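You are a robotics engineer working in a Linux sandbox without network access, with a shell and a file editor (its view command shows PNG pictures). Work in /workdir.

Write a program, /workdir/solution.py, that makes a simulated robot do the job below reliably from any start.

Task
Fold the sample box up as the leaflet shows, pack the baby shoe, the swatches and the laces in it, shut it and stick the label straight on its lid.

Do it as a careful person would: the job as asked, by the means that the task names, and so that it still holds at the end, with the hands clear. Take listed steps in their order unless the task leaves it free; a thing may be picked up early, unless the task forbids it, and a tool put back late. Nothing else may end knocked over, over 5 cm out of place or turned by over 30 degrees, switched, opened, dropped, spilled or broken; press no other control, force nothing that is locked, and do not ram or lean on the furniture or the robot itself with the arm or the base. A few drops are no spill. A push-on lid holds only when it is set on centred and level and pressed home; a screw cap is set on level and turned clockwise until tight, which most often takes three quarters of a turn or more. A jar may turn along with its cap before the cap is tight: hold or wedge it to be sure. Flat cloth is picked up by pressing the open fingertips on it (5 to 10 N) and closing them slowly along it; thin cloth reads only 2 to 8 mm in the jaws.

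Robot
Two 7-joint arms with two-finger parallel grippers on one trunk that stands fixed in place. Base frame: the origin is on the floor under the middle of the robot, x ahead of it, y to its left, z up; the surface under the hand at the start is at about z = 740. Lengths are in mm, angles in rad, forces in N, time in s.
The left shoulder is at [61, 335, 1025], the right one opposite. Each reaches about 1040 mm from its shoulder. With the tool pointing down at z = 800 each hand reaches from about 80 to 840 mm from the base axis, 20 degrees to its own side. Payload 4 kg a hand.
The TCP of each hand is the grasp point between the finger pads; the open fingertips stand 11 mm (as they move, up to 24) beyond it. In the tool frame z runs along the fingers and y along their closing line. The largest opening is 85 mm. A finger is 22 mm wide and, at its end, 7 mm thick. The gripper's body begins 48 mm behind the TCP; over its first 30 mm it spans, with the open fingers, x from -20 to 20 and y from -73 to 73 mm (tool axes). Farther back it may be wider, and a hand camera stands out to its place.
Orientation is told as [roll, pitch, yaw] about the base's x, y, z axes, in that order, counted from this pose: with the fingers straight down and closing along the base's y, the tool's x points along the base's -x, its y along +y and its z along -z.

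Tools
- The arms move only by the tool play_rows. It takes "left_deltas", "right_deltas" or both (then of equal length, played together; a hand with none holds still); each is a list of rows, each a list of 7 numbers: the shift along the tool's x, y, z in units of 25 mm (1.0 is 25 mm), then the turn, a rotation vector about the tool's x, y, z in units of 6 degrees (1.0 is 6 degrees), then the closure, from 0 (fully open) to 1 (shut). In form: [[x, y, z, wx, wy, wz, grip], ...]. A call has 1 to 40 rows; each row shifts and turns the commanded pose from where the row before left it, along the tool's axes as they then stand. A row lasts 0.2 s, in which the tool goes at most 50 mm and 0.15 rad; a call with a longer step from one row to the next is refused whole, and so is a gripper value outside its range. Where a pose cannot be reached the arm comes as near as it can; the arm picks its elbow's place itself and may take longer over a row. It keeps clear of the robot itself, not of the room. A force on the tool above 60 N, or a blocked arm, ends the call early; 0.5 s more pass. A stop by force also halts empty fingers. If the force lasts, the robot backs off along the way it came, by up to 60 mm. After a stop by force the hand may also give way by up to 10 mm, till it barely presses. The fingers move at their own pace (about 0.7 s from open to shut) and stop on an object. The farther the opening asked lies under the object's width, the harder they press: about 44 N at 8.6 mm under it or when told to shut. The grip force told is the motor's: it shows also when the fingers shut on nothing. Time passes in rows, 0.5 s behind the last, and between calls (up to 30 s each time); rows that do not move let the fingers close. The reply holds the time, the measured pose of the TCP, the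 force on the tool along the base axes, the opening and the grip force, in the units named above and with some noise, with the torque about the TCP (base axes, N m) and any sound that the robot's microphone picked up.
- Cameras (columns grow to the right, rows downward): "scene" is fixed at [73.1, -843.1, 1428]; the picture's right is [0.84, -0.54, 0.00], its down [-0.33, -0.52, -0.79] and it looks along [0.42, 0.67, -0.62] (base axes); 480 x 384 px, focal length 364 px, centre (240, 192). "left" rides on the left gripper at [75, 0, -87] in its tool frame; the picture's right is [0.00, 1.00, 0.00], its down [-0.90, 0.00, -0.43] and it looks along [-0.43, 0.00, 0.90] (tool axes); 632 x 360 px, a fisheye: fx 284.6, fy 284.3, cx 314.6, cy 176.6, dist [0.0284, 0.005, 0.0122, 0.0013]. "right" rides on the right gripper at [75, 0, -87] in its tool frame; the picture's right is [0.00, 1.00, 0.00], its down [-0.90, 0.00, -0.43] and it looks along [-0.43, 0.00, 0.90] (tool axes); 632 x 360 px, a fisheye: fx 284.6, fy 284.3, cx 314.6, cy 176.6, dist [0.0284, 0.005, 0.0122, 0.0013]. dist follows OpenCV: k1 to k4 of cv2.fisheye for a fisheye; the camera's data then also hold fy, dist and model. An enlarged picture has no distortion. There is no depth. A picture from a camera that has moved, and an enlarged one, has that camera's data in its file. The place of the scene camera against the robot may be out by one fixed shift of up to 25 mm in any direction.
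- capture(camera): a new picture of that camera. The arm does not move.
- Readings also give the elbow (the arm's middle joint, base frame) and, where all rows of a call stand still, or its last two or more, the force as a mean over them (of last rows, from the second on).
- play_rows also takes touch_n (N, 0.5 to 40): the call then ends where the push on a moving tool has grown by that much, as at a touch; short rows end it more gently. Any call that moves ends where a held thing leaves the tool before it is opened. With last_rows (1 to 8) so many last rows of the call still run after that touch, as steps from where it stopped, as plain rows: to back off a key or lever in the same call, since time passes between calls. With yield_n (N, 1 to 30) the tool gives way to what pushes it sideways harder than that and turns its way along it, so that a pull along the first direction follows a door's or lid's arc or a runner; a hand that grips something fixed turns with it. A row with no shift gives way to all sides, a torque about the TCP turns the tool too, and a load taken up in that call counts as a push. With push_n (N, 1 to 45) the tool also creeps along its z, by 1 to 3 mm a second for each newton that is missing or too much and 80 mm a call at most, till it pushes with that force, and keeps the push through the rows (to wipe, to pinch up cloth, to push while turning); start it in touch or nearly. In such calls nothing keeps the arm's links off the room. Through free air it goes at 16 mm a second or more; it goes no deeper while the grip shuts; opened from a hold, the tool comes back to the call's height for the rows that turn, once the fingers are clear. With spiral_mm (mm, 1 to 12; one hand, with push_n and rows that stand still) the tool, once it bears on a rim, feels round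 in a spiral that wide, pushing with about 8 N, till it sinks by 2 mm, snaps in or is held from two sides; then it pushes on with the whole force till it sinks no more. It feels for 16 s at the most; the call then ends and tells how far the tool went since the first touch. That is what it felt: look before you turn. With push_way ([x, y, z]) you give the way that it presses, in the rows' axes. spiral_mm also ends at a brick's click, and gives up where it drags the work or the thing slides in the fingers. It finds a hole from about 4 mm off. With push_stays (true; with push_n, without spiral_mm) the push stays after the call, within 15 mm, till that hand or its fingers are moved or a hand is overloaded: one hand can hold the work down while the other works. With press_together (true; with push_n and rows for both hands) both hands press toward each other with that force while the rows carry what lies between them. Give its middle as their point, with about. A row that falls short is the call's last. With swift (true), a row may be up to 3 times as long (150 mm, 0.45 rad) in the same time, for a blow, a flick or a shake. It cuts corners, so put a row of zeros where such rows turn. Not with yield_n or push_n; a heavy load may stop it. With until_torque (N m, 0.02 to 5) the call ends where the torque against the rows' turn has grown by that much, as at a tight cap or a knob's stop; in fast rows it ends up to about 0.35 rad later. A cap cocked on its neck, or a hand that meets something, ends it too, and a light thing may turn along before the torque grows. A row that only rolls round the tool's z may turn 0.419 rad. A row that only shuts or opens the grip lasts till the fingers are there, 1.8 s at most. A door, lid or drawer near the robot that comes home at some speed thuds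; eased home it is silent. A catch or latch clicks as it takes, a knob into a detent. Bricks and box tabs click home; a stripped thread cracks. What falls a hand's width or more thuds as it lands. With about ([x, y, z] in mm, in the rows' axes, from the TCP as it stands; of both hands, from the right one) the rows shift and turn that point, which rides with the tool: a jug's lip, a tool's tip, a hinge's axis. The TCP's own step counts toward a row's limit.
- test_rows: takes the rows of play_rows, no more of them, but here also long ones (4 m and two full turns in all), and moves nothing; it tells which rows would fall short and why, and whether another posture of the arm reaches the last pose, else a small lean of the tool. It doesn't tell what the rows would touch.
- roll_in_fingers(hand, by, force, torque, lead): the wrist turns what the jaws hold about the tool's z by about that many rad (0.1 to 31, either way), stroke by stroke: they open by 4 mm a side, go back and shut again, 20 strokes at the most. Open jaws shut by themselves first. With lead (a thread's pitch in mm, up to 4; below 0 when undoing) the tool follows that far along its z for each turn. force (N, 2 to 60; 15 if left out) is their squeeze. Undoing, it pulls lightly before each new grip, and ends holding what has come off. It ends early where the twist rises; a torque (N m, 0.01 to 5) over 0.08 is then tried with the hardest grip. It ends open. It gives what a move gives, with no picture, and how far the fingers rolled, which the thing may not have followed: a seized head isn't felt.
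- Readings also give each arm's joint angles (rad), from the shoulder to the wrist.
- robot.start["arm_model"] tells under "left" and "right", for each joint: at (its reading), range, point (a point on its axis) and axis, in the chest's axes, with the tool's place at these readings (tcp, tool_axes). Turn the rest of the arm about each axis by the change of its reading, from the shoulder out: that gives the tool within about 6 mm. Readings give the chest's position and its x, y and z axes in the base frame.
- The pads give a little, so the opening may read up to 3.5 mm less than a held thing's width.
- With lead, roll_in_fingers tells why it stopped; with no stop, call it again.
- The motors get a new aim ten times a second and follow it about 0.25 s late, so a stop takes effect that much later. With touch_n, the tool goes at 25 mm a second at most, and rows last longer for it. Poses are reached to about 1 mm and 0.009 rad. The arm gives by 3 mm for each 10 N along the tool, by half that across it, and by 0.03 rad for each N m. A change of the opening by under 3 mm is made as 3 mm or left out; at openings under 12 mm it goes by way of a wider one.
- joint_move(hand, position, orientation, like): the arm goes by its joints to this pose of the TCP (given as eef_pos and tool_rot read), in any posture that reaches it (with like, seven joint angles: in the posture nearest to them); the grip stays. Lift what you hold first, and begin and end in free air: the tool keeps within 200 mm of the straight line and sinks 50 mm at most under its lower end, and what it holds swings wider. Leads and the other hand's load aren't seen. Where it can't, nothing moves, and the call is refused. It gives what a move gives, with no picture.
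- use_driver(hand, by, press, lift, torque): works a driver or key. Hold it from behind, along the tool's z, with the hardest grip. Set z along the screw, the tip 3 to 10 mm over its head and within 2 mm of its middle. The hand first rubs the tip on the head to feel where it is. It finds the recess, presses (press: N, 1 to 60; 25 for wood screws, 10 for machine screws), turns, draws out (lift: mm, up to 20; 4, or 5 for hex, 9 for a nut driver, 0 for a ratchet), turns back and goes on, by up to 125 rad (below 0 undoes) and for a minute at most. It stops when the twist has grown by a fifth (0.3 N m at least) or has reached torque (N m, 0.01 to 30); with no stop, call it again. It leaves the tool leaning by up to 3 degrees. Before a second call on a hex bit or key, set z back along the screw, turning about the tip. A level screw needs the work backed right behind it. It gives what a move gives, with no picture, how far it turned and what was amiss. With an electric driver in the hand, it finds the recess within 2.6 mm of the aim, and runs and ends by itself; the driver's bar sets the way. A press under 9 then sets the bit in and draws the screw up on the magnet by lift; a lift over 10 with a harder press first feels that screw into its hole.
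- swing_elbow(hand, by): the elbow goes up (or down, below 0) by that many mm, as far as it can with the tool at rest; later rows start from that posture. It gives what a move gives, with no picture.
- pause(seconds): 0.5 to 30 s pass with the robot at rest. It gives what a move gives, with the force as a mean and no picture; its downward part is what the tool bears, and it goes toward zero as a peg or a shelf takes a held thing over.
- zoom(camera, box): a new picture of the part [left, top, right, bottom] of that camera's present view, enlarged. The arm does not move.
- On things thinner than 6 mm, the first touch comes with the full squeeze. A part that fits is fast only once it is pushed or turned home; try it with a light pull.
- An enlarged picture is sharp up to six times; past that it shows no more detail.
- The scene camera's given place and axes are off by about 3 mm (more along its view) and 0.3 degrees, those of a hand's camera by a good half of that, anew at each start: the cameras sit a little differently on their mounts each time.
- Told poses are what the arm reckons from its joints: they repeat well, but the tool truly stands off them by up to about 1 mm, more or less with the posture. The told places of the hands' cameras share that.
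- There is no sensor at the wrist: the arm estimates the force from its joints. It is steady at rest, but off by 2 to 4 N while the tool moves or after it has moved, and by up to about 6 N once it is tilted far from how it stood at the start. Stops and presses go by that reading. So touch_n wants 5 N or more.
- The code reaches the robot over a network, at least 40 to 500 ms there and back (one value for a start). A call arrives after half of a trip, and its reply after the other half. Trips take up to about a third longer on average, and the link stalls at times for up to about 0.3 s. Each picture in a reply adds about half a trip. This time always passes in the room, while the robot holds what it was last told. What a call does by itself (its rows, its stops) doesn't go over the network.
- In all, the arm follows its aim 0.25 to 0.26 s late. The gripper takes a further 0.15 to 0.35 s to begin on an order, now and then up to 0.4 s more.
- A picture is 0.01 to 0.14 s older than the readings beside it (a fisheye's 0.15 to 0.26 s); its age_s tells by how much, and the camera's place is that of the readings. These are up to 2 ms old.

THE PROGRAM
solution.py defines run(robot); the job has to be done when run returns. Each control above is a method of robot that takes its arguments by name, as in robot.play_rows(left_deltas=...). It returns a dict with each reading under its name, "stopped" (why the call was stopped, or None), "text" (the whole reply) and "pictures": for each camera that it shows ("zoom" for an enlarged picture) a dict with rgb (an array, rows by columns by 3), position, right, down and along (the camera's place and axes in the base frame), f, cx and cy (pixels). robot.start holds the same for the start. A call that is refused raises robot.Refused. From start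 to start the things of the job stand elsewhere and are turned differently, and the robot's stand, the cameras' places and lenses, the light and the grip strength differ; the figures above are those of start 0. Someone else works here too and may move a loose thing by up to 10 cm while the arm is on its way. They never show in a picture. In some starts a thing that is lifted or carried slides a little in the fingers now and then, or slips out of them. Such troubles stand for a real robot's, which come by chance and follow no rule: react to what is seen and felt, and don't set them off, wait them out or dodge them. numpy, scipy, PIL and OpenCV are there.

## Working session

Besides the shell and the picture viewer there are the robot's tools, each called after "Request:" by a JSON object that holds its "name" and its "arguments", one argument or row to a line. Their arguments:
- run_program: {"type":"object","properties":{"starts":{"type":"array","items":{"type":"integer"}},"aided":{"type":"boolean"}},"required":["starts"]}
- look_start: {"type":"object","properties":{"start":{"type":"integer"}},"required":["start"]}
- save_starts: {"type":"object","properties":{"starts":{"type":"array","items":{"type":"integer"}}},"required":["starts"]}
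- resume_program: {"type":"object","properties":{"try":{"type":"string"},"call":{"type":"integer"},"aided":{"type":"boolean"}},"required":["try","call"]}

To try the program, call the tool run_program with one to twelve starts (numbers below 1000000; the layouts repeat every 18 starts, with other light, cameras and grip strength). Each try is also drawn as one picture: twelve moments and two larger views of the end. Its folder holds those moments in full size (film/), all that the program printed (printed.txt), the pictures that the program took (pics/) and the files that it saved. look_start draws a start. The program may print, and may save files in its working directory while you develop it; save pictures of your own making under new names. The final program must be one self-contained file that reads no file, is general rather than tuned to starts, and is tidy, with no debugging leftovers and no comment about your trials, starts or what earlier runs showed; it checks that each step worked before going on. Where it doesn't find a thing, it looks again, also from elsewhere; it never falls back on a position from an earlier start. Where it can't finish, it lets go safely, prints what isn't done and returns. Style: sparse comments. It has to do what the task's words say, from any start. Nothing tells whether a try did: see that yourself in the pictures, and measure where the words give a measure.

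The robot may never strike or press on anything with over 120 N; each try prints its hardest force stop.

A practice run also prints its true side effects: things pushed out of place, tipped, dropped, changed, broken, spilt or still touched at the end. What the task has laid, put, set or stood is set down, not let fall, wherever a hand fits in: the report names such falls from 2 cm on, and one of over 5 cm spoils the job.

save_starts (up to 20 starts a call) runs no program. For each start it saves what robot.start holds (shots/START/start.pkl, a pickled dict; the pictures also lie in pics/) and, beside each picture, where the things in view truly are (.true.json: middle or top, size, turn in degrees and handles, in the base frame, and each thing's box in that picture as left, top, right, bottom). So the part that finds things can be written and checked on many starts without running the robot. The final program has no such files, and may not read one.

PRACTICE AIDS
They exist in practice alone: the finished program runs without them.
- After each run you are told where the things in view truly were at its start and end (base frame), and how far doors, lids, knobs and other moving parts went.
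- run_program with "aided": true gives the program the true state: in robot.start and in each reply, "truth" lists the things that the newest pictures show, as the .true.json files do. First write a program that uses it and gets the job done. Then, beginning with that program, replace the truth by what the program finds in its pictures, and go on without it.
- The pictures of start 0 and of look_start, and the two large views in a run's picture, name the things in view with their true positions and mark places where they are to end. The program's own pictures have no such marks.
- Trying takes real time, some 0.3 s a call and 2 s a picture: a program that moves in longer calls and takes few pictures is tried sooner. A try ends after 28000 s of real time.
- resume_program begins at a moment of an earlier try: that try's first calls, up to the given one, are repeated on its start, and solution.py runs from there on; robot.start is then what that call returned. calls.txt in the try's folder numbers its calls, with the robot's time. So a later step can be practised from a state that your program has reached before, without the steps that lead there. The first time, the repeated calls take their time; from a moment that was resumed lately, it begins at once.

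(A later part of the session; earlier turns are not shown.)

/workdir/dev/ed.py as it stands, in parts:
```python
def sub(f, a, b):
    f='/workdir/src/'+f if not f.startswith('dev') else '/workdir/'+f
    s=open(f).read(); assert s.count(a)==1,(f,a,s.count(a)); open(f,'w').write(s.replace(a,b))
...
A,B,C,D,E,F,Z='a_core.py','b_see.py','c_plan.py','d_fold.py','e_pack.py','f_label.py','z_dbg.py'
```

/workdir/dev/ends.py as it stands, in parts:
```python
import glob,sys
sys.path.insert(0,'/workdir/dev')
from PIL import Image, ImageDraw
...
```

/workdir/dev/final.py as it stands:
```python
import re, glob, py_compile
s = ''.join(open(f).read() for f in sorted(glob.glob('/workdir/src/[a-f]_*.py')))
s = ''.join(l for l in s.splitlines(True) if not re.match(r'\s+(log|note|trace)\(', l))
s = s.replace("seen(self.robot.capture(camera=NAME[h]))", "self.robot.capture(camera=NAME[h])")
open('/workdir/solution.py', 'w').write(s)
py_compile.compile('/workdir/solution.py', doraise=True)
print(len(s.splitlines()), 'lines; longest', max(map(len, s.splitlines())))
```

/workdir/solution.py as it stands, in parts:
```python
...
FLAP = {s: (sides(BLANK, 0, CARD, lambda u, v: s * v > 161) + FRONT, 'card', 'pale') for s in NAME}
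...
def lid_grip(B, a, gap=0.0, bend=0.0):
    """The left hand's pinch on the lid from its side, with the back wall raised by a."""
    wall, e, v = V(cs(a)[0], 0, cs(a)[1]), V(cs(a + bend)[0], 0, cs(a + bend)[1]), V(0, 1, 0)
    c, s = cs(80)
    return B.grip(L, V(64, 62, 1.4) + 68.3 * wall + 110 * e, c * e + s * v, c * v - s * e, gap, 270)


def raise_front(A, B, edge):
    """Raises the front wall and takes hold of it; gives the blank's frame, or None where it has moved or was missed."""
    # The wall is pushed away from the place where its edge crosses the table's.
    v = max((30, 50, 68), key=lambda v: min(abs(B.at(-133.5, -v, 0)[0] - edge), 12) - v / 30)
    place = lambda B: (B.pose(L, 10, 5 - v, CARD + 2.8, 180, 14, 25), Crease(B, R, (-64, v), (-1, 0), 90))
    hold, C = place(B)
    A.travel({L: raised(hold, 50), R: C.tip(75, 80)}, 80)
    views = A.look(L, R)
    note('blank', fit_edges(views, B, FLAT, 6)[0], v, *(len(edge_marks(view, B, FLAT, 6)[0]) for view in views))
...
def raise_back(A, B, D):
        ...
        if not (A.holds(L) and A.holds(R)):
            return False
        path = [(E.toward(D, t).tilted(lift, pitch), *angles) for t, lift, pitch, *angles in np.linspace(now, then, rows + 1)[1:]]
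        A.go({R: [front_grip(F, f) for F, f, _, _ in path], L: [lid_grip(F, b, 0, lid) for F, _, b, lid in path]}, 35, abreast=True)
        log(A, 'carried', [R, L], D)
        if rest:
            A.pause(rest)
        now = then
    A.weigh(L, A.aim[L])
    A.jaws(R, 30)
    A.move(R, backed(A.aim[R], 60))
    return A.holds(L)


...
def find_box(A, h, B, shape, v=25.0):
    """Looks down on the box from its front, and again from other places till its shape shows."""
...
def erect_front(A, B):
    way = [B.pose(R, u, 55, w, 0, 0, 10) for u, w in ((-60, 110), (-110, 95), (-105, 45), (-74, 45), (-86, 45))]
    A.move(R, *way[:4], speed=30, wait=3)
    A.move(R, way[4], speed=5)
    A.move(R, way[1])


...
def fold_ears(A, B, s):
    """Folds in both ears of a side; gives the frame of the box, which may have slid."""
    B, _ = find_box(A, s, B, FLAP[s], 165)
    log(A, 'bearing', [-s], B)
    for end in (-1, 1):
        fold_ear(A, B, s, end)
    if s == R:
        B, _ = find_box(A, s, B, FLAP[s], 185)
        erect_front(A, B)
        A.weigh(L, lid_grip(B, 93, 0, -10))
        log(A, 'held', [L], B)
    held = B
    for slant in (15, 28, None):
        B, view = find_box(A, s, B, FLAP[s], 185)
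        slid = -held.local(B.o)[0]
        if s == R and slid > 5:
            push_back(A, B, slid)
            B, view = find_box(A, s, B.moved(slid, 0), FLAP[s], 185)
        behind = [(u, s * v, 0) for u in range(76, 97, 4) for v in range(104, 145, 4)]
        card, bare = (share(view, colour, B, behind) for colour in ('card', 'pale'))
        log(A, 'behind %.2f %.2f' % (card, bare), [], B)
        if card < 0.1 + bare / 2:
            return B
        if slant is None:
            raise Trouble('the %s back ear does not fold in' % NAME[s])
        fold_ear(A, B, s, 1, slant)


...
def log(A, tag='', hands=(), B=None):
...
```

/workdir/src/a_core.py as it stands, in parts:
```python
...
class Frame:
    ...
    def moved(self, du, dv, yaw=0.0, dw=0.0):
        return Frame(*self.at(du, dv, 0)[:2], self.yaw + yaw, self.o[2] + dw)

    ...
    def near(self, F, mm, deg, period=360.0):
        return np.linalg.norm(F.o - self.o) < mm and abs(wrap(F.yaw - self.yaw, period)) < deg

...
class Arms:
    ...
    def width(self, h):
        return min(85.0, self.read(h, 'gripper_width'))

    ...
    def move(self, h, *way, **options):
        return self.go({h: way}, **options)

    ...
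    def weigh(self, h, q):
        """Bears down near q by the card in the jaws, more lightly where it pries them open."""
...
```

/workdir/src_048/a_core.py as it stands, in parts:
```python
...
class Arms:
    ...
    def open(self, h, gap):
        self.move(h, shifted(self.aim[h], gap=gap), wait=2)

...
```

View /workdir/tmp/a.png

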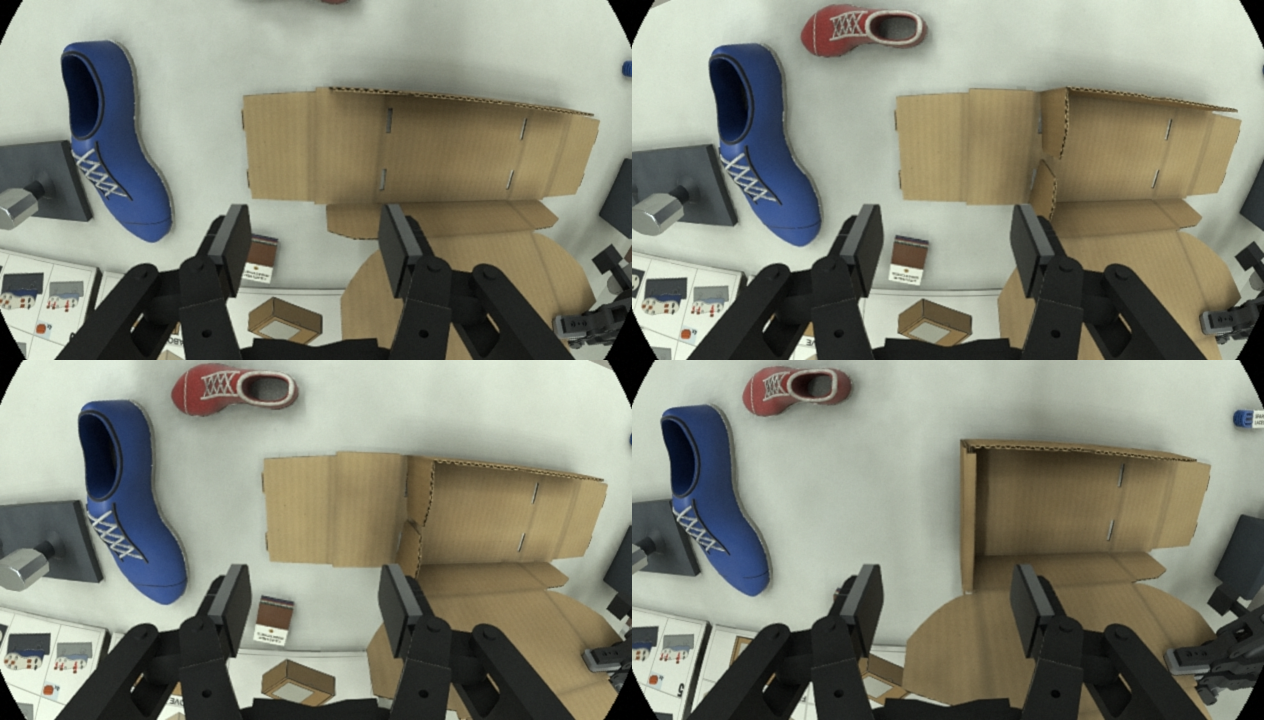

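```bash
cd /workdir && cp src_097/a_core.py src/a_core.py && python3 - <<'E'
import sys
sys.path.insert(0,'/workdir/dev')
from ed import *
sub(D,"A.weigh(L, A.aim[L])","hold_down(A, A.aim[L])")
sub(D,"A.weigh(L, lid_grip(B, 93, 0, -10))","hold_down(A, lid_grip(B, 93, 0, -10))")
sub(D,'''def raise_front(A, B, edge):''','''def hold_down(A, q):
    """The left hand holds the box down by its lid, more lightly where the lid twists and pries the jaws open."""
    for give in (11, 6, 3):
        A.weigh(L, q, give)
        log(A, 'weigh %d' % give, [L])
        if A.width(L) < 4.3:
            return
        A.move(L, q, speed=12)


def raise_front(A, B, edge):''')
sub(D,'''        B, _ = find_box(A, s, B, FLAP[s], 185)
        erect_front(A, B)
''','''        # While its front wall leans outward, the box shows a little nearer than it is.
        F = find_box(A, s, B, FLAP[s], 185)[0].moved(5, 0)
        B = B if B.near(F, 8, 4) else F
        erect_front(A, B)
''')
E
diff -r src_097 src; python3 dev/final.py && python3 dev/unused.py; cp solution.py tmp/final_107.py
```

```text
diff -r src_097/d_fold.py src/d_fold.py
71a72,81
> def hold_down(A, q):
>     """The left hand holds the box down by its lid, more lightly where the lid twists and pries the jaws open."""
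>     for give in (11, 6, 3):
>         A.weigh(L, q, give)
>         log(A, 'weigh %d' % give, [L])
>         if A.width(L) < 4.3:
>             return
>         A.move(L, q, speed=12)
> 
> 
143c153
<     A.weigh(L, A.aim[L], 11)
---
>     hold_down(A, A.aim[L])
268,269c278,279
< def fold_side(A, B, s):
<     """Folds the ears and the double wall of one side while the other hand holds the box down."""
---
> def fold_ears(A, B, s):
>     """Folds in both ears of a side; gives the frame of the box, which may have slid."""
274a285,287
>         # While its front wall leans outward, the box shows a little nearer than it is.
>         F = find_box(A, s, B, FLAP[s], 185)[0].moved(5, 0)
>         B = B if B.near(F, 8, 4) else F
276c289
<         A.weigh(L, lid_grip(B, 93, 0, -10), 11)
---
>         hold_down(A, lid_grip(B, 93, 0, -10))
289c302
<             break
---
>             return B
292a306,316
> 
> 
> def fold_side(A, B, s):
>     """Folds the ears and the double wall of one side while the other hand holds the box down."""
>     for _ in range(3):
>         with suppress(Bump):
>             B = fold_ears(A, B, s)
>             break
>         A.let_go(s)
>     else:
>         raise Trouble('something is in the way of the %s ears' % NAME[s])
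1505 lines; longest 135
unused def run
undefined set()
```

Request:
{"name": "run_program", "arguments": {
  "starts": [585,592,593,594,595,596,597,598,599,600,601,602]
}}

```text
start 585: the program ran to its end; ended at 675 s after 283 calls; force stops 0; side effects: none; picture: runs/107_start585/film.png
truly, at the start (base frame, mm): sample box middle [373.0, 96.0, 741.0], turned -96.0 degrees; baby shoe middle [266.0, -158.0, 762.0], turned 166.0 degrees; sample box inside top [377.0, 95.0, 743.0], turned -96.0 degrees; swatches middle [583.0, -207.0, 748.0], turned -103.0 degrees; laces middle [297.0, 326.0, 749.0], turned 101.0 degrees; label middle [454.0, 423.0, 815.0], turned -95.0 degrees; label feeder middle [491.0, 420.0, 777.0], turned -95.0 degrees; sample box right back ear middle [458.0, -32.0, 741.0], turned to 0.0 degrees (shut 90.0, open 0.0); sample box right inner wall middle [353.0, -105.0, 741.0], turned to 0.0 degrees (shut 90.0, open 0.0); sample box right wall top middle [357.0, -68.0, 741.0], turned to 0.0 degrees (shut 90.0, open 0.0); sample box right outer wall middle [361.0, -31.0, 741.0], turned to 0.0 degrees (shut 90.0, open 0.0); sample box right lid wing middle [557.0, -31.0, 741.0], turned to 0.0 degrees (shut 90.0, open 0.0); sample box left inner wall middle [393.0, 296.0, 741.0], turned to 0.0 degrees (shut 90.0, open 0.0); sample box left wall top middle [390.0, 260.0, 741.0], turned to 0.0 degrees (shut 90.0, open 0.0); sample box left outer wall middle [386.0, 223.0, 741.0], turned to 0.0 degrees (shut 90.0, open 0.0); sample box back wall middle [471.0, 86.0, 741.0], turned to 0.0 degrees (shut 90.0, open 0.0)
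truly, at the end (base frame, mm): label middle [476.0, 39.0, 809.0], turned -88.0 degrees; label feeder middle [491.0, 420.0, 777.0], turned -95.0 degrees; football boot middle [433.0, -358.0, 775.0], turned 90.0 degrees; sample box left wall top middle [467.0, 151.0, 810.0], turned to 81.2 degrees (shut 90.0, open 0.0); leaflet middle [739.0, -275.0, 873.0], turned -90.0 degrees; sample box left outer wall middle [467.0, 154.0, 776.0], turned to 89.7 degrees (shut 90.0, open 0.0); sample box left inner wall middle [467.0, 147.0, 777.0], turned to 98.2 degrees (shut 90.0, open 0.0); sample box left lid wing middle [468.0, 137.0, 782.0], turned to 103.2 degrees (shut 90.0, open 0.0); shoe jack middle [475.0, -599.0, 793.0], turned -180.0 degrees; sample box lid middle [470.0, 61.0, 807.0], turned to 91.1 degrees (shut 90.0, open 0.0); sample box back wall middle [533.0, 63.0, 776.0], turned to 91.0 degrees (shut 90.0, open 0.0); sample box right wall top middle [472.0, -30.0, 810.0], turned to 82.7 degrees (shut 90.0, open 0.0); sample box tuck flap middle [408.0, 59.0, 774.0], turned to 88.5 degrees (shut 90.0, open 0.0); sample box front wall middle [405.0, 58.0, 775.0], turned to 89.3 degrees (shut 90.0, open 0.0); sample box right outer wall middle [473.0, -33.0, 776.0], turned to 89.6 degrees (shut 90.0, open 0.0)
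truly, parts that move: sample box right back ear turns from 90 (shut) to 0 (open) degrees: 0 at the start, 0 to 172 on the way, 89.6 at the end; sample box right inner wall turns from 90 (shut) to 0 (open) degrees: 0 at the start, 0 to 134.8 on the way, 96.6 at the end; sample box right wall top turns from 90 (shut) to 0 (open) degrees: 0 at the start, 0 to 88.5 on the way, 82.7 at the end; sample box right outer wall turns from 90 (shut) to 0 (open) degrees: 0 at the start, -1.7 to 90.5 on the way, 89.6 at the end; sample box right lid wing turns from 90 (shut) to 0 (open) degrees: 0 at the start, -4.6 to 172 on the way, 102.3 at the end; sample box left inner wall turns from 90 (shut) to 0 (open) degrees: 0 at the start, 0 to 134.6 on the way, 98.2 at the end; sample box left wall top turns from 90 (shut) to 0 (open) degrees: 0 at the start, 0 to 88.1 on the way, 81.2 at the end; sample box left outer wall turns from 90 (shut) to 0 (open) degrees: 0 at the start, -0.1 to 90.5 on the way, 89.7 at the end

start 592: the program ran to its end; ended at 666 s after 302 calls; force stops 0; side effects: none; picture: runs/107_start592/film.png
truly, at the start (base frame, mm): sample box middle [439.0, 88.0, 741.0], turned -99.0 degrees; baby shoe middle [424.0, -257.0, 762.0], turned 57.0 degrees; sample box inside top [443.0, 87.0, 743.0], turned -99.0 degrees; swatches middle [594.0, -205.0, 748.0], turned -57.0 degrees; laces middle [503.0, 417.0, 749.0], turned -94.0 degrees; label middle [643.0, 293.0, 815.0], turned -97.0 degrees; sample box right inner wall middle [406.0, -111.0, 741.0], turned to 0.0 degrees (shut 90.0, open 0.0); sample box right wall top middle [412.0, -75.0, 741.0], turned to 0.0 degrees (shut 90.0, open 0.0); sample box left inner wall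 middle [472.0, 287.0, 741.0], turned to 0.0 degrees (shut 90.0, open 0.0); sample box right outer wall middle [418.0, -38.0, 741.0], turned to 0.0 degrees (shut 90.0, open 0.0); sample box left wall top middle [466.0, 251.0, 741.0], turned to 0.0 degrees (shut 90.0, open 0.0); sample box right back ear middle [515.0, -45.0, 741.0], turned to 0.0 degrees (shut 90.0, open 0.0); sample box left outer wall middle [460.0, 214.0, 741.0], turned to 0.0 degrees (shut 90.0, open 0.0); sample box left front ear middle [363.0, 221.0, 741.0], turned to -0.0 degrees (shut 90.0, open 0.0); sample box left back ear middle [554.0, 189.0, 741.0], turned to 0.0 degrees (shut 90.0, open 0.0); sample box right front ear middle [324.0, -13.0, 741.0], turned to -0.0 degrees (shut 90.0, open 0.0)
truly, at the end (base frame, mm): label middle [425.0, 75.0, 809.0], turned -86.0 degrees; football boot middle [533.0, -408.0, 775.0], turned 90.0 degrees; sample box left wall top middle [412.0, 189.0, 810.0], turned to 79.6 degrees (shut 90.0, open 0.0); label feeder middle [679.0, 289.0, 777.0], turned -97.0 degrees; sample box left inner wall middle [412.0, 185.0, 777.0], turned to 99.7 degrees (shut 90.0, open 0.0); sample box lid middle [418.0, 99.0, 807.0], turned to 91.1 degrees (shut 90.0, open 0.0); sample box back wall middle [481.0, 102.0, 776.0], turned to 91.1 degrees (shut 90.0, open 0.0); leaflet middle [821.0, -311.0, 873.0], turned -95.0 degrees; sample box front wall middle [353.0, 95.0, 775.0], turned to 89.3 degrees (shut 90.0, open 0.0); sample box right wall top middle [423.0, 9.0, 810.0], turned to 82.1 degrees (shut 90.0, open 0.0); sample box right inner wall middle [423.0, 12.0, 777.0], turned to 97.3 degrees (shut 90.0, open 0.0); sample box right outer wall middle [423.0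, 5.0, 776.0], turned to 89.6 degrees (shut 90.0, open 0.0)
truly, parts that move: sample box right inner wall turns from 90 (shut) to 0 (open) degrees: 0 at the start, 0 to 133.5 on the way, 97.3 at the end; sample box right wall top turns from 90 (shut) to 0 (open) degrees: 0 at the start, -0.4 to 87.4 on the way, 82.1 at the end; sample box left inner wall turns from 90 (shut) to 0 (open) degrees: 0 at the start, 0 to 134.4 on the way, 99.7 at the end; sample box right outer wall turns from 90 (shut) to 0 (open) degrees: 0 at the start, -1.9 to 90.5 on the way, 89.6 at the end; sample box left wall top turns from 90 (shut) to 0 (open) degrees: 0 at the start, 0 to 86.2 on the way, 79.6 at the end; sample box right back ear turns from 90 (shut) to 0 (open) degrees: 0 at the start, 0 to 172 on the way, 89.6 at the end; sample box left outer wall turns from 90 (shut) to 0 (open) degrees: 0 at the start, -0.1 to 90.5 on the way, 89.7 at the end; sample box left front ear turns from 90 (shut) to 0 (open) degrees: -0 at the start, -0 to 171.8 on the way, 89.6 at the end

start 593: the program ran to its end; ended at 566 s after 284 calls; force stops 0; side effects: none; picture: runs/107_start593/film.png
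truly, at the start (base frame, mm): sample box middle [431.0, -32.0, 741.0], turned -104.0 degrees; baby shoe middle [469.0, -397.0, 762.0], turned -71.0 degrees; sample box inside top [434.0, -33.0, 743.0], turned -104.0 degrees; swatches middle [608.0, -370.0, 748.0], turned 114.0 degrees; laces middle [359.0, 310.0, 749.0], turned -166.0 degrees; label middle [589.0, 220.0, 815.0], turned -106.0 degrees; sample box right back ear middle [496.0, -170.0, 741.0], turned to 0.0 degrees (shut 90.0, open 0.0); sample box right lid wing middle [595.0, -182.0, 741.0], turned to 0.0 degrees (shut 90.0, open 0.0); sample box right inner wall middle [383.0, -228.0, 741.0], turned to 0.0 degrees (shut 90.0, open 0.0); sample box right wall top middle [392.0, -192.0, 741.0], turned to 0.0 degrees (shut 90.0, open 0.0); sample box right outer wall middle [400.0, -155.0, 741.0], turned to 0.0 degrees (shut 90.0, open 0.0); sample box lid middle [619.0, -77.0, 741.0], turned to -0.0 degrees (shut 90.0, open 0.0); sample box back wall middle [526.0, -55.0, 741.0], turned to -0.0 degrees (shut 90.0, open 0.0); leaflet middle [779.0, -409.0, 873.0], turned -86.0 degrees; sample box left wall top middle [469.0, 129.0, 741.0], turned to 0.0 degrees (shut 90.0, open 0.0); sample box left inner wall middle [478.0, 164.0, 741.0], turned to 0.0 degrees (shut 90.0, open 0.0)
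truly, at the end (base frame, mm): label middle [404.0, -76.0, 809.0], turned -99.0 degrees; football boot middle [483.0, -508.0, 775.0], turned 90.0 degrees; label feeder middle [624.0, 210.0, 777.0], turned -106.0 degrees; sample box right wall top middle [391.0, -143.0, 810.0], turned to 82.8 degrees (shut 90.0, open 0.0); sample box right outer wall middle [390.0, -146.0, 776.0], turned to 89.6 degrees (shut 90.0, open 0.0); sample box right inner wall middle [391.0, -139.0, 777.0], turned to 96.5 degrees (shut 90.0, open 0.0); sample box right lid wing middle [393.0, -130.0, 782.0], turned to 101.8 degrees (shut 90.0, open 0.0); leaflet middle [779.0, -409.0, 873.0], turned -86.0 degrees; sample box back wall middle [467.0, -63.0, 776.0], turned to 91.0 degrees (shut 90.0, open 0.0); sample box lid middle [404.0, -54.0, 807.0], turned to 91.1 degrees (shut 90.0, open 0.0); sample box left wall top middle [417.0, 35.0, 810.0], turned to 80.3 degrees (shut 90.0, open 0.0); sample box left outer wall middle [418.0, 39.0, 776.0], turned to 89.7 degrees (shut 90.0, open 0.0); sample box left inner wall middle [417.0, 32.0, 777.0], turned to 99.0 degrees (shut 90.0, open 0.0); sample box left lid wing middle [416.0, 21.0, 782.0], turned to 103.2 degrees (shut 90.0, open 0.0); sample box front wall middle [340.0, -44.0, 775.0], turned to 89.3 degrees (shut 90.0, open 0.0)
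truly, parts that move: sample box right back ear turns from 90 (shut) to 0 (open) degrees: 0 at the start, 0 to 172 on the way, 89.6 at the end; sample box right lid wing turns from 90 (shut) to 0 (open) degrees: 0 at the start, -1.5 to 172 on the way, 101.8 at the end; sample box right inner wall turns from 90 (shut) to 0 (open) degrees: 0 at the start, 0 to 131.5 on the way, 96.5 at the end; sample box right wall top turns from 90 (shut) to 0 (open) degrees: 0 at the start, -0.2 to 88 on the way, 82.8 at the end; sample box right outer wall turns from 90 (shut) to 0 (open) degrees: 0 at the start, -2 to 90.5 on the way, 89.6 at the end; sample box lid turns from 90 (shut) to 0 (open) degrees: -0 at the start, -47.6 to 91.1 on the way, 91.1 at the end; sample box back wall turns from 90 (shut) to 0 (open) degrees: -0 at the start, -0.8 to 133 on the way, 91 at the end; sample box left wall top turns from 90 (shut) to 0 (open) degrees: 0 at the start, 0 to 88.8 on the way, 80.3 at the end

start 594: the program ran to its end; ended at 601 s after 285 calls; force stops 0; side effects: none; picture: runs/107_start594/film.png
truly, at the start (base frame, mm): sample box middle [514.0, -91.0, 741.0], turned -85.0 degrees; baby shoe middle [385.0, -427.0, 762.0], turned -132.0 degrees; sample box inside top [518.0, -90.0, 743.0], turned -85.0 degrees; swatches middle [559.0, -394.0, 748.0], turned 166.0 degrees; laces middle [342.0, 80.0, 749.0], turned 142.0 degrees; label middle [548.0, 233.0, 815.0], turned -120.0 degrees; sample box right inner wall middle [533.0, -291.0, 741.0], turned to 0.0 degrees (shut 90.0, open 0.0); sample box right wall top middle [530.0, -255.0, 741.0], turned to 0.0 degrees (shut 90.0, open 0.0); sample box right front ear middle [429.0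, -218.0, 741.0], turned to -0.0 degrees (shut 90.0, open 0.0); sample box left inner wall middle [495.0, 110.0, 741.0], turned to 0.0 degrees (shut 90.0, open 0.0); sample box left wall top middle [498.0, 74.0, 741.0], turned to 0.0 degrees (shut 90.0, open 0.0); sample box right outer wall middle [526.0, -217.0, 741.0], turned to 0.0 degrees (shut 90.0, open 0.0); sample box left outer wall middle [502.0, 36.0, 741.0], turned to 0.0 degrees (shut 90.0, open 0.0); label feeder middle [580.0, 214.0, 777.0], turned -120.0 degrees; sample box left front ear middle [406.0, 18.0, 741.0], turned to -0.0 degrees (shut 90.0, open 0.0); sample box left back ear middle [599.0, 37.0, 741.0], turned to 0.0 degrees (shut 90.0, open 0.0)
truly, at the end (base frame, mm): label middle [477.0, -147.0, 809.0], turned -89.0 degrees; sample box right wall top middle [474.0, -217.0, 810.0], turned to 87.4 degrees (shut 90.0, open 0.0); sample box right outer wall middle [474.0, -221.0, 776.0], turned to 89.6 degrees (shut 90.0, open 0.0); sample box right lid wing middle [474.0, -204.0, 782.0], turned to 101.6 degrees (shut 90.0, open 0.0); label feeder middle [580.0, 214.0, 777.0], turned -120.0 degrees; sample box lid middle [473.0, -127.0, 807.0], turned to 91.1 degrees (shut 90.0, open 0.0); sample box back wall middle [536.0, -126.0, 776.0], turned to 91.0 degrees (shut 90.0, open 0.0); football boot middle [483.0, -558.0, 775.0], turned 90.0 degrees; sample box front wall middle [408.0, -128.0, 775.0], turned to 89.3 degrees (shut 90.0, open 0.0); leaflet middle [759.0, -466.0, 873.0], turned -90.0 degrees; sample box left wall top middle [471.0, -37.0, 810.0], turned to 81.1 degrees (shut 90.0, open 0.0); sample box left lid wing middle [472.0, -51.0, 782.0], turned to 103.2 degrees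 (shut 90.0, open 0.0); sample box left inner wall middle [471.0, -41.0, 777.0], turned to 98.2 degrees (shut 90.0, open 0.0); sample box left outer wall middle [471.0, -34.0, 776.0], turned to 89.7 degrees (shut 90.0, open 0.0)
truly, parts that move: sample box right inner wall turns from 90 (shut) to 0 (open) degrees: 0 at the start, 0 to 133.5 on the way, 92 at the end; sample box right wall top turns from 90 (shut) to 0 (open) degrees: 0 at the start, -0.1 to 91 on the way, 87.4 at the end; sample box right front ear turns from 90 (shut) to 0 (open) degrees: -0 at the start, -10.3 to 168 on the way, 89.6 at the end; sample box left inner wall turns from 90 (shut) to 0 (open) degrees: 0 at the start, 0 to 136.8 on the way, 98.2 at the end; sample box left wall top turns from 90 (shut) to 0 (open) degrees: 0 at the start, 0 to 89.2 on the way, 81.1 at the end; sample box right outer wall turns from 90 (shut) to 0 (open) degrees: 0 at the start, -1.8 to 90.5 on the way, 89.6 at the end; sample box left outer wall turns from 90 (shut) to 0 (open) degrees: 0 at the start, -0.1 to 90.5 on the way, 89.7 at the end; sample box left front ear turns from 90 (shut) to 0 (open) degrees: -0 at the start, -0 to 172 on the way, 89.6 at the end

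start 595: the program ran to its end; ended at 601 s after 310 calls; force stops 0; side effects: none; picture: runs/107_start595/film.png
truly, at the start (base frame, mm): sample box middle [467.0, 71.0, 741.0], turned -92.0 degrees; baby shoe middle [435.0, -240.0, 762.0], turned 10.0 degrees; sample box inside top [471.0, 71.0, 743.0], turned -92.0 degrees; swatches middle [554.0, -245.0, 748.0], turned -8.0 degrees; laces middle [346.0, 261.0, 749.0], turned 169.0 degrees; label middle [607.0, 314.0, 815.0], turned -95.0 degrees; sample box left outer wall middle [472.0, 198.0, 741.0], turned to 0.0 degrees (shut 90.0, open 0.0); sample box left wall top middle [473.0, 235.0, 741.0], turned to 0.0 degrees (shut 90.0, open 0.0); sample box left inner wall middle [474.0, 272.0, 741.0], turned to 0.0 degrees (shut 90.0, open 0.0); sample box left back ear middle [568.0, 186.0, 741.0], turned to 0.0 degrees (shut 90.0, open 0.0); label feeder middle [644.0, 311.0, 777.0], turned -95.0 degrees; sample box left front ear middle [375.0, 193.0, 741.0], turned to -0.0 degrees (shut 90.0, open 0.0); sample box right wall top middle [461.0, -94.0, 741.0], turned to 0.0 degrees (shut 90.0, open 0.0); sample box right inner wall middle [459.0, -131.0, 741.0], turned to 0.0 degrees (shut 90.0, open 0.0); sample box right outer wall middle [462.0, -57.0, 741.0], turned to 0.0 degrees (shut 90.0, open 0.0); sample box back wall middle [565.0, 67.0, 741.0], turned to -0.0 degrees (shut 90.0, open 0.0)
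truly, at the end (base frame, mm): label middle [507.0, 12.0, 809.0], turned -89.0 degrees; football boot middle [483.0, -408.0, 775.0], turned 90.0 degrees; label feeder middle [644.0, 311.0, 777.0], turned -95.0 degrees; sample box left wall top middle [501.0, 122.0, 810.0], turned to 82.1 degrees (shut 90.0, open 0.0); sample box left outer wall middle [500.0, 125.0, 776.0], turned to 89.6 degrees (shut 90.0, open 0.0); sample box left inner wall middle [501.0, 118.0, 777.0], turned to 97.2 degrees (shut 90.0, open 0.0); sample box left lid wing middle [501.0, 108.0, 782.0], turned to 103.2 degrees (shut 90.0, open 0.0); leaflet middle [780.0, -317.0, 873.0], turned -89.0 degrees; sample box right wall top middle [503.0, -58.0, 810.0], turned to 85.4 degrees (shut 90.0, open 0.0); sample box right outer wall middle [504.0, -62.0, 776.0], turned to 89.6 degrees (shut 90.0, open 0.0); sample box right inner wall middle [503.0, -55.0, 777.0], turned to 94.0 degrees (shut 90.0, open 0.0); sample box right lid wing middle [504.0, -45.0, 782.0], turned to 101.7 degrees (shut 90.0, open 0.0); sample box lid middle [502.0, 32.0, 807.0], turned to 91.1 degrees (shut 90.0, open 0.0); sample box back wall middle [565.0, 33.0, 776.0], turned to 91.0 degrees (shut 90.0, open 0.0); sample box front wall middle [438.0, 31.0, 775.0], turned to 89.4 degrees (shut 90.0, open 0.0)
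truly, parts that move: sample box left outer wall turns from 90 (shut) to 0 (open) degrees: 0 at the start, -0.1 to 90.5 on the way, 89.6 at the end; sample box left wall top turns from 90 (shut) to 0 (open) degrees: 0 at the start, 0 to 87.9 on the way, 82.1 at the end; sample box left inner wall turns from 90 (shut) to 0 (open) degrees: 0 at the start, 0 to 136.3 on the way, 97.2 at the end; sample box left back ear turns from 90 (shut) to 0 (open) degrees: 0 at the start, 0 to 172 on the way, 89.6 at the end; sample box left front ear turns from 90 (shut) to 0 (open) degrees: -0 at the start, -0 to 171.9 on the way, 89.6 at the end; sample box right wall top turns from 90 (shut) to 0 (open) degrees: 0 at the start, 0 to 88.4 on the way, 85.4 at the end; sample box right inner wall turns from 90 (shut) to 0 (open) degrees: 0 at the start, 0 to 132.8 on the way, 94 at the end; sample box right outer wall turns from 90 (shut) to 0 (open) degrees: 0 at the start, -1.9 to 90.5 on the way, 89.6 at the end

start 596: the program ran to its end; ended at 630 s after 322 calls; force stops 0; side effects: none; picture: runs/107_start596/film.png
truly, at the start (base frame, mm): sample box middle [400.0, 37.0, 741.0], turned -74.0 degrees; baby shoe middle [383.0, -278.0, 762.0], turned -141.0 degrees; sample box inside top [404.0, 38.0, 743.0], turned -74.0 degrees; swatches middle [564.0, -266.0, 748.0], turned -74.0 degrees; laces middle [315.0, 320.0, 749.0], turned -136.0 degrees; label middle [536.0, 310.0, 815.0], turned -62.0 degrees; sample box right inner wall middle [455.0, -157.0, 741.0], turned to 0.0 degrees (shut 90.0, open 0.0); sample box right wall top middle [445.0, -122.0, 741.0], turned to 0.0 degrees (shut 90.0, open 0.0); label feeder middle [569.0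, 327.0, 777.0], turned -62.0 degrees; sample box right outer wall middle [435.0, -86.0, 741.0], turned to 0.0 degrees (shut 90.0, open 0.0); sample box left back ear middle [460.0, 178.0, 741.0], turned to 0.0 degrees (shut 90.0, open 0.0); sample box left lid wing middle [558.0, 194.0, 741.0], turned to 0.0 degrees (shut 90.0, open 0.0); sample box right back ear middle [525.0, -51.0, 741.0], turned to 0.0 degrees (shut 90.0, open 0.0); sample box lid middle [587.0, 90.0, 741.0], turned to -0.0 degrees (shut 90.0, open 0.0); sample box back wall middle [494.0, 64.0, 741.0], turned to -0.0 degrees (shut 90.0, open 0.0); sample box left outer wall middle [365.0, 159.0, 741.0], turned to 0.0 degrees (shut 90.0, open 0.0)
truly, at the end (base frame, mm): label middle [470.0, -10.0, 809.0], turned -88.0 degrees; label feeder middle [569.0, 327.0, 777.0], turned -62.0 degrees; football boot middle [433.0, -458.0, 775.0], turned 90.0 degrees; leaflet middle [739.0, -375.0, 873.0], turned -90.0 degrees; sample box left wall top middle [463.0, 102.0, 810.0], turned to 83.2 degrees (shut 90.0, open 0.0); sample box right wall top middle [468.0, -79.0, 810.0], turned to 74.3 degrees (shut 90.0, open 0.0); sample box left outer wall middle [463.0, 105.0, 776.0], turned to 89.6 degrees (shut 90.0, open 0.0); sample box left inner wall middle [464.0, 98.0, 777.0], turned to 96.1 degrees (shut 90.0, open 0.0); sample box left lid wing middle [464.0, 88.0, 782.0], turned to 103.2 degrees (shut 90.0, open 0.0); sample box right outer wall middle [468.0, -82.0, 776.0], turned to 89.8 degrees (shut 90.0, open 0.0); sample box right inner wall middle [468.0, -75.0, 778.0], turned to 104.9 degrees (shut 90.0, open 0.0); sample box lid middle [466.0, 11.0, 807.0], turned to 91.2 degrees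 (shut 90.0, open 0.0); sample box back wall middle [529.0, 13.0, 776.0], turned to 90.9 degrees (shut 90.0, open 0.0); shoe jack middle [475.0, -699.0, 793.0], turned -180.0 degrees; sample box front wall middle [401.0, 10.0, 775.0], turned to 89.4 degrees (shut 90.0, open 0.0)
truly, parts that move: sample box right inner wall turns from 90 (shut) to 0 (open) degrees: 0 at the start, 0 to 129 on the way, 104.9 at the end; sample box right wall top turns from 90 (shut) to 0 (open) degrees: 0 at the start, -0.6 to 79.9 on the way, 74.3 at the end; sample box right outer wall turns from 90 (shut) to 0 (open) degrees: 0 at the start, -1.8 to 90.5 on the way, 89.8 at the end; sample box left back ear turns from 90 (shut) to 0 (open) degrees: 0 at the start, 0 to 172 on the way, 89.6 at the end; sample box left lid wing turns from 90 (shut) to 0 (open) degrees: 0 at the start, -1.4 to 172 on the way, 103.2 at the end; sample box right back ear turns from 90 (shut) to 0 (open) degrees: 0 at the start, 0 to 172 on the way, 89.6 at the end; sample box lid turns from 90 (shut) to 0 (open) degrees: -0 at the start, -48.9 to 91.3 on the way, 91.2 at the end; sample box back wall turns from 90 (shut) to 0 (open) degrees: -0 at the start, -0.8 to 133.5 on the way, 90.9 at the end

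start 597: the program ran to its end; ended at 588 s after 287 calls; force stops 0; side effects: none; picture: runs/107_start597/film.png
truly, at the start (base frame, mm): sample box middle [384.0, -5.0, 741.0], turned -87.0 degrees; baby shoe middle [251.0, -309.0, 762.0], turned 159.0 degrees; sample box inside top [388.0, -5.0, 743.0], turned -87.0 degrees; swatches middle [540.0, -271.0, 748.0], turned 115.0 degrees; laces middle [423.0, 363.0, 749.0], turned 156.0 degrees; label middle [555.0, 222.0, 815.0], turned -67.0 degrees; label feeder middle [589.0, 236.0, 777.0], turned -67.0 degrees; leaflet middle [748.0, -372.0, 873.0], turned -89.0 degrees; sample box right inner wall middle [397.0, -206.0, 741.0], turned to 0.0 degrees (shut 90.0, open 0.0); sample box left back ear middle [474.0, 119.0, 741.0], turned to 0.0 degrees (shut 90.0, open 0.0); sample box right back ear middle [488.0, -118.0, 741.0], turned to 0.0 degrees (shut 90.0, open 0.0); sample box left lid wing middle [573.0, 114.0, 741.0], turned to 0.0 degrees (shut 90.0, open 0.0); football boot middle [433.0, -458.0, 775.0], turned 90.0 degrees; sample box right wall top middle [394.0, -170.0, 741.0], turned to 0.0 degrees (shut 90.0, open 0.0); sample box right lid wing middle [586.0, -100.0, 741.0], turned to 0.0 degrees (shut 90.0, open 0.0); sample box left inner wall middle [372.0, 196.0, 741.0], turned to 0.0 degrees (shut 90.0, open 0.0)
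truly, at the end (base frame, mm): label middle [391.0, -37.0, 809.0], turned -106.0 degrees; label feeder middle [589.0, 236.0, 777.0], turned -67.0 degrees; football boot middle [433.0, -458.0, 775.0], turned 90.0 degrees; leaflet middle [748.0, -372.0, 873.0], turned -89.0 degrees; sample box right wall top middle [368.0, -103.0, 810.0], turned to 81.0 degrees (shut 90.0, open 0.0); sample box left wall top middle [418.0, 70.0, 810.0], turned to 79.0 degrees (shut 90.0, open 0.0); sample box right outer wall middle [367.0, -106.0, 776.0], turned to 89.7 degrees (shut 90.0, open 0.0); sample box right inner wall middle [369.0, -100.0, 777.0], turned to 98.4 degrees (shut 90.0, open 0.0); sample box right lid wing middle [372.0, -91.0, 782.0], turned to 101.7 degrees (shut 90.0, open 0.0); sample box left outer wall middle [419.0, 73.0, 776.0], turned to 89.7 degrees (shut 90.0, open 0.0); sample box left inner wall middle [417.0, 66.0, 777.0], turned to 100.3 degrees (shut 90.0, open 0.0); sample box back wall middle [453.0, -34.0, 776.0], turned to 91.0 degrees (shut 90.0, open 0.0); sample box lid middle [393.0, -17.0, 807.0], turned to 91.1 degrees (shut 90.0, open 0.0); shoe jack middle [475.0, -699.0, 793.0], turned 180.0 degrees; sample box front wall middle [331.0, 1.0, 775.0], turned to 89.3 degrees (shut 90.0, open 0.0); light switch rocker middle [834.0, 550.0, 1193.0], turned to 7.0 degrees (shut -7.0, open 7.0)
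truly, parts that move: sample box right inner wall turns from 90 (shut) to 0 (open) degrees: 0 at the start, 0 to 132.2 on the way, 98.4 at the end; sample box left back ear turns from 90 (shut) to 0 (open) degrees: 0 at the start, -1.6 to 172 on the way, 89.6 at the end; sample box right back ear turns from 90 (shut) to 0 (open) degrees: 0 at the start, -1.4 to 172 on the way, 89.6 at the end; sample box left lid wing turns from 90 (shut) to 0 (open) degrees: 0 at the start, -2 to 172 on the way, 103.2 at the end; sample box right wall top turns from 90 (shut) to 0 (open) degrees: 0 at the start, 0 to 88.1 on the way, 81 at the end; sample box right lid wing turns from 90 (shut) to 0 (open) degrees: 0 at the start, -2.3 to 172 on the way, 101.7 at the end; sample box left inner wall turns from 90 (shut) to 0 (open) degrees: 0 at the start, 0 to 133 on the way, 100.3 at the end; sample box left wall top turns from 90 (shut) to 0 (open) degrees: 0 at the start, 0 to 86.9 on the way, 79 at the end

start 598: the program ran to its end; ended at 605 s after 291 calls; force stops 0; side effects: none; picture: runs/107_start598/film.png
truly, at the start (base frame, mm): sample box middle [404.0, -1.0, 741.0], turned -58.0 degrees; baby shoe middle [358.0, -312.0, 762.0], turned -43.0 degrees; sample box inside top [407.0, 1.0, 743.0], turned -58.0 degrees; swatches middle [500.0, -304.0, 748.0], turned -75.0 degrees; laces middle [352.0, 358.0, 749.0], turned 72.0 degrees; label middle [502.0, 319.0, 815.0], turned -71.0 degrees; label feeder middle [537.0, 331.0, 777.0], turned -71.0 degrees; sample box right outer wall middle [471.0, -109.0, 741.0], turned to 0.0 degrees (shut 90.0, open 0.0); sample box right wall top middle [491.0, -141.0, 741.0], turned to 0.0 degrees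 (shut 90.0, open 0.0); sample box right front ear middle [384.0, -153.0, 741.0], turned to -0.0 degrees (shut 90.0, open 0.0); sample box right inner wall middle [510.0, -172.0, 741.0], turned to 0.0 degrees (shut 90.0, open 0.0); sample box left lid wing middle [513.0, 193.0, 741.0], turned to 0.0 degrees (shut 90.0, open 0.0); sample box right back ear middle [549.0, -51.0, 741.0], turned to 0.0 degrees (shut 90.0, open 0.0); sample box front wall middle [321.0, -52.0, 741.0], turned to 0.0 degrees (shut 90.0, open 0.0); sample box left back ear middle [424.0, 151.0, 741.0], turned to 0.0 degrees (shut 90.0, open 0.0); sample box back wall middle [488.0, 51.0, 741.0], turned to -0.0 degrees (shut 90.0, open 0.0)
truly, at the end (base frame, mm): label middle [479.0, -41.0, 809.0], turned -90.0 degrees; label feeder middle [537.0, 331.0, 777.0], turned -71.0 degrees; football boot middle [433.0, -458.0, 775.0], turned 90.0 degrees; leaflet middle [734.0, -361.0, 873.0], turned -92.0 degrees; sample box right wall top middle [473.0, -108.0, 810.0], turned to 80.2 degrees (shut 90.0, open 0.0); sample box right outer wall middle [473.0, -111.0, 776.0], turned to 89.7 degrees (shut 90.0, open 0.0); sample box right inner wall middle [473.0, -104.0, 777.0], turned to 99.1 degrees (shut 90.0, open 0.0); sample box left wall top middle [474.0, 73.0, 810.0], turned to 81.3 degrees (shut 90.0, open 0.0); sample box left outer wall middle [474.0, 76.0, 776.0], turned to 89.7 degrees (shut 90.0, open 0.0); sample box left inner wall middle [474.0, 69.0, 777.0], turned to 98.1 degrees (shut 90.0, open 0.0); sample box left lid wing middle [474.0, 59.0, 782.0], turned to 103.2 degrees (shut 90.0, open 0.0); sample box lid middle [474.0, -17.0, 807.0], turned to 91.0 degrees (shut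 90.0, open 0.0); sample box back wall middle [537.0, -17.0, 776.0], turned to 91.1 degrees (shut 90.0, open 0.0); sample box front wall middle [409.0, -17.0, 775.0], turned to 89.3 degrees (shut 90.0, open 0.0)
truly, parts that move: sample box right outer wall turns from 90 (shut) to 0 (open) degrees: 0 at the start, -2 to 90.4 on the way, 89.7 at the end; sample box right wall top turns from 90 (shut) to 0 (open) degrees: 0 at the start, -0.1 to 83.6 on the way, 80.2 at the end; sample box right front ear turns from 90 (shut) to 0 (open) degrees: -0 at the start, -9.1 to 166.6 on the way, 89.6 at the end; sample box right inner wall turns from 90 (shut) to 0 (open) degrees: 0 at the start, 0 to 130.2 on the way, 99.1 at the end; sample box left lid wing turns from 90 (shut) to 0 (open) degrees: 0 at the start, -1.5 to 172 on the way, 103.2 at the end; sample box right back ear turns from 90 (shut) to 0 (open) degrees: 0 at the start, -2.8 to 172 on the way, 89.6 at the end; sample box front wall turns from 90 (shut) to 0 (open) degrees: 0 at the start, 0 to 140.7 on the way, 89.3 at the end; sample box left back ear turns from 90 (shut) to 0 (open) degrees: 0 at the start, -2.8 to 171.7 on the way, 89.6 at the end

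start 599: the program ran to its end; ended at 585 s after 286 calls; force stops 0; side effects: none; picture: runs/107_start599/film.png
truly, at the start (base frame, mm): sample box middle [510.0, 13.0, 741.0], turned -109.0 degrees; baby shoe middle [479.0, -330.0, 762.0], turned 98.0 degrees; sample box inside top [514.0, 12.0, 743.0], turned -109.0 degrees; swatches middle [622.0, -310.0, 748.0], turned -54.0 degrees; laces middle [457.0, 311.0, 749.0], turned 53.0 degrees; label middle [546.0, 346.0, 815.0], turned -74.0 degrees; sample box left wall top middle [565.0, 169.0, 741.0], turned to 0.0 degrees (shut 90.0, open 0.0); sample box left front ear middle [458.0, 157.0, 741.0], turned to -0.0 degrees (shut 90.0, open 0.0); sample box left inner wall middle [577.0, 203.0, 741.0], turned to 0.0 degrees (shut 90.0, open 0.0); sample box left outer wall middle [552.0, 133.0, 741.0], turned to 0.0 degrees (shut 90.0, open 0.0); label feeder middle [581.0, 356.0, 777.0], turned -74.0 degrees; sample box left back ear middle [641.0, 93.0, 741.0], turned to 0.0 degrees (shut 90.0, open 0.0); sample box front wall middle [418.0, 45.0, 741.0], turned to 0.0 degrees (shut 90.0, open 0.0); sample box right wall top middle [456.0, -143.0, 741.0], turned to 0.0 degrees (shut 90.0, open 0.0); sample box right inner wall middle [444.0, -177.0, 741.0], turned to 0.0 degrees (shut 90.0, open 0.0); sample box right outer wall middle [468.0, -107.0, 741.0], turned to 0.0 degrees (shut 90.0, open 0.0)
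truly, at the end (base frame, mm): label middle [480.0, -18.0, 809.0], turned -90.0 degrees; label feeder middle [581.0, 356.0, 777.0], turned -74.0 degrees; football boot middle [583.0, -458.0, 775.0], turned 90.0 degrees; sample box left wall top middle [474.0, 92.0, 810.0], turned to 80.9 degrees (shut 90.0, open 0.0); sample box right wall top middle [475.0, -88.0, 810.0], turned to 81.6 degrees (shut 90.0, open 0.0); sample box right outer wall middle [475.0, -91.0, 776.0], turned to 89.7 degrees (shut 90.0, open 0.0); sample box left outer wall middle [474.0, 96.0, 776.0], turned to 89.7 degrees (shut 90.0, open 0.0); sample box right inner wall middle [475.0, -84.0, 777.0], turned to 97.7 degrees (shut 90.0, open 0.0); sample box left inner wall middle [474.0, 89.0, 777.0], turned to 98.5 degrees (shut 90.0, open 0.0); sample box right lid wing middle [475.0, -75.0, 782.0], turned to 101.8 degrees (shut 90.0, open 0.0); sample box lid middle [475.0, 2.0, 807.0], turned to 91.1 degrees (shut 90.0, open 0.0); sample box back wall middle [538.0, 2.0, 776.0], turned to 91.0 degrees (shut 90.0, open 0.0); leaflet middle [889.0, -375.0, 873.0], turned -90.0 degrees; sample box front wall middle [410.0, 2.0, 775.0], turned to 89.3 degrees (shut 90.0, open 0.0); shoe jack middle [625.0, -699.0, 793.0], turned -180.0 degrees
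truly, parts that move: sample box left wall top turns from 90 (shut) to 0 (open) degrees: 0 at the start, 0 to 88.9 on the way, 80.9 at the end; sample box left front ear turns from 90 (shut) to 0 (open) degrees: -0 at the start, -0 to 170.2 on the way, 89.6 at the end; sample box left inner wall turns from 90 (shut) to 0 (open) degrees: 0 at the start, 0 to 136.3 on the way, 98.5 at the end; sample box left outer wall turns from 90 (shut) to 0 (open) degrees: 0 at the start, -0.1 to 90.5 on the way, 89.7 at the end; sample box left back ear turns from 90 (shut) to 0 (open) degrees: 0 at the start, 0 to 172 on the way, 89.6 at the end; sample box front wall turns from 90 (shut) to 0 (open) degrees: 0 at the start, 0 to 141.6 on the way, 89.3 at the end; sample box right wall top turns from 90 (shut) to 0 (open) degrees: 0 at the start, 0 to 88.2 on the way, 81.6 at the end; sample box right inner wall turns from 90 (shut) to 0 (open) degrees: 0 at the start, 0 to 132.3 on the way, 97.7 at the end

start 600: the program ran to its end; ended at 587 s after 283 calls; force stops 0; side effects: none; picture: runs/107_start600/film.png
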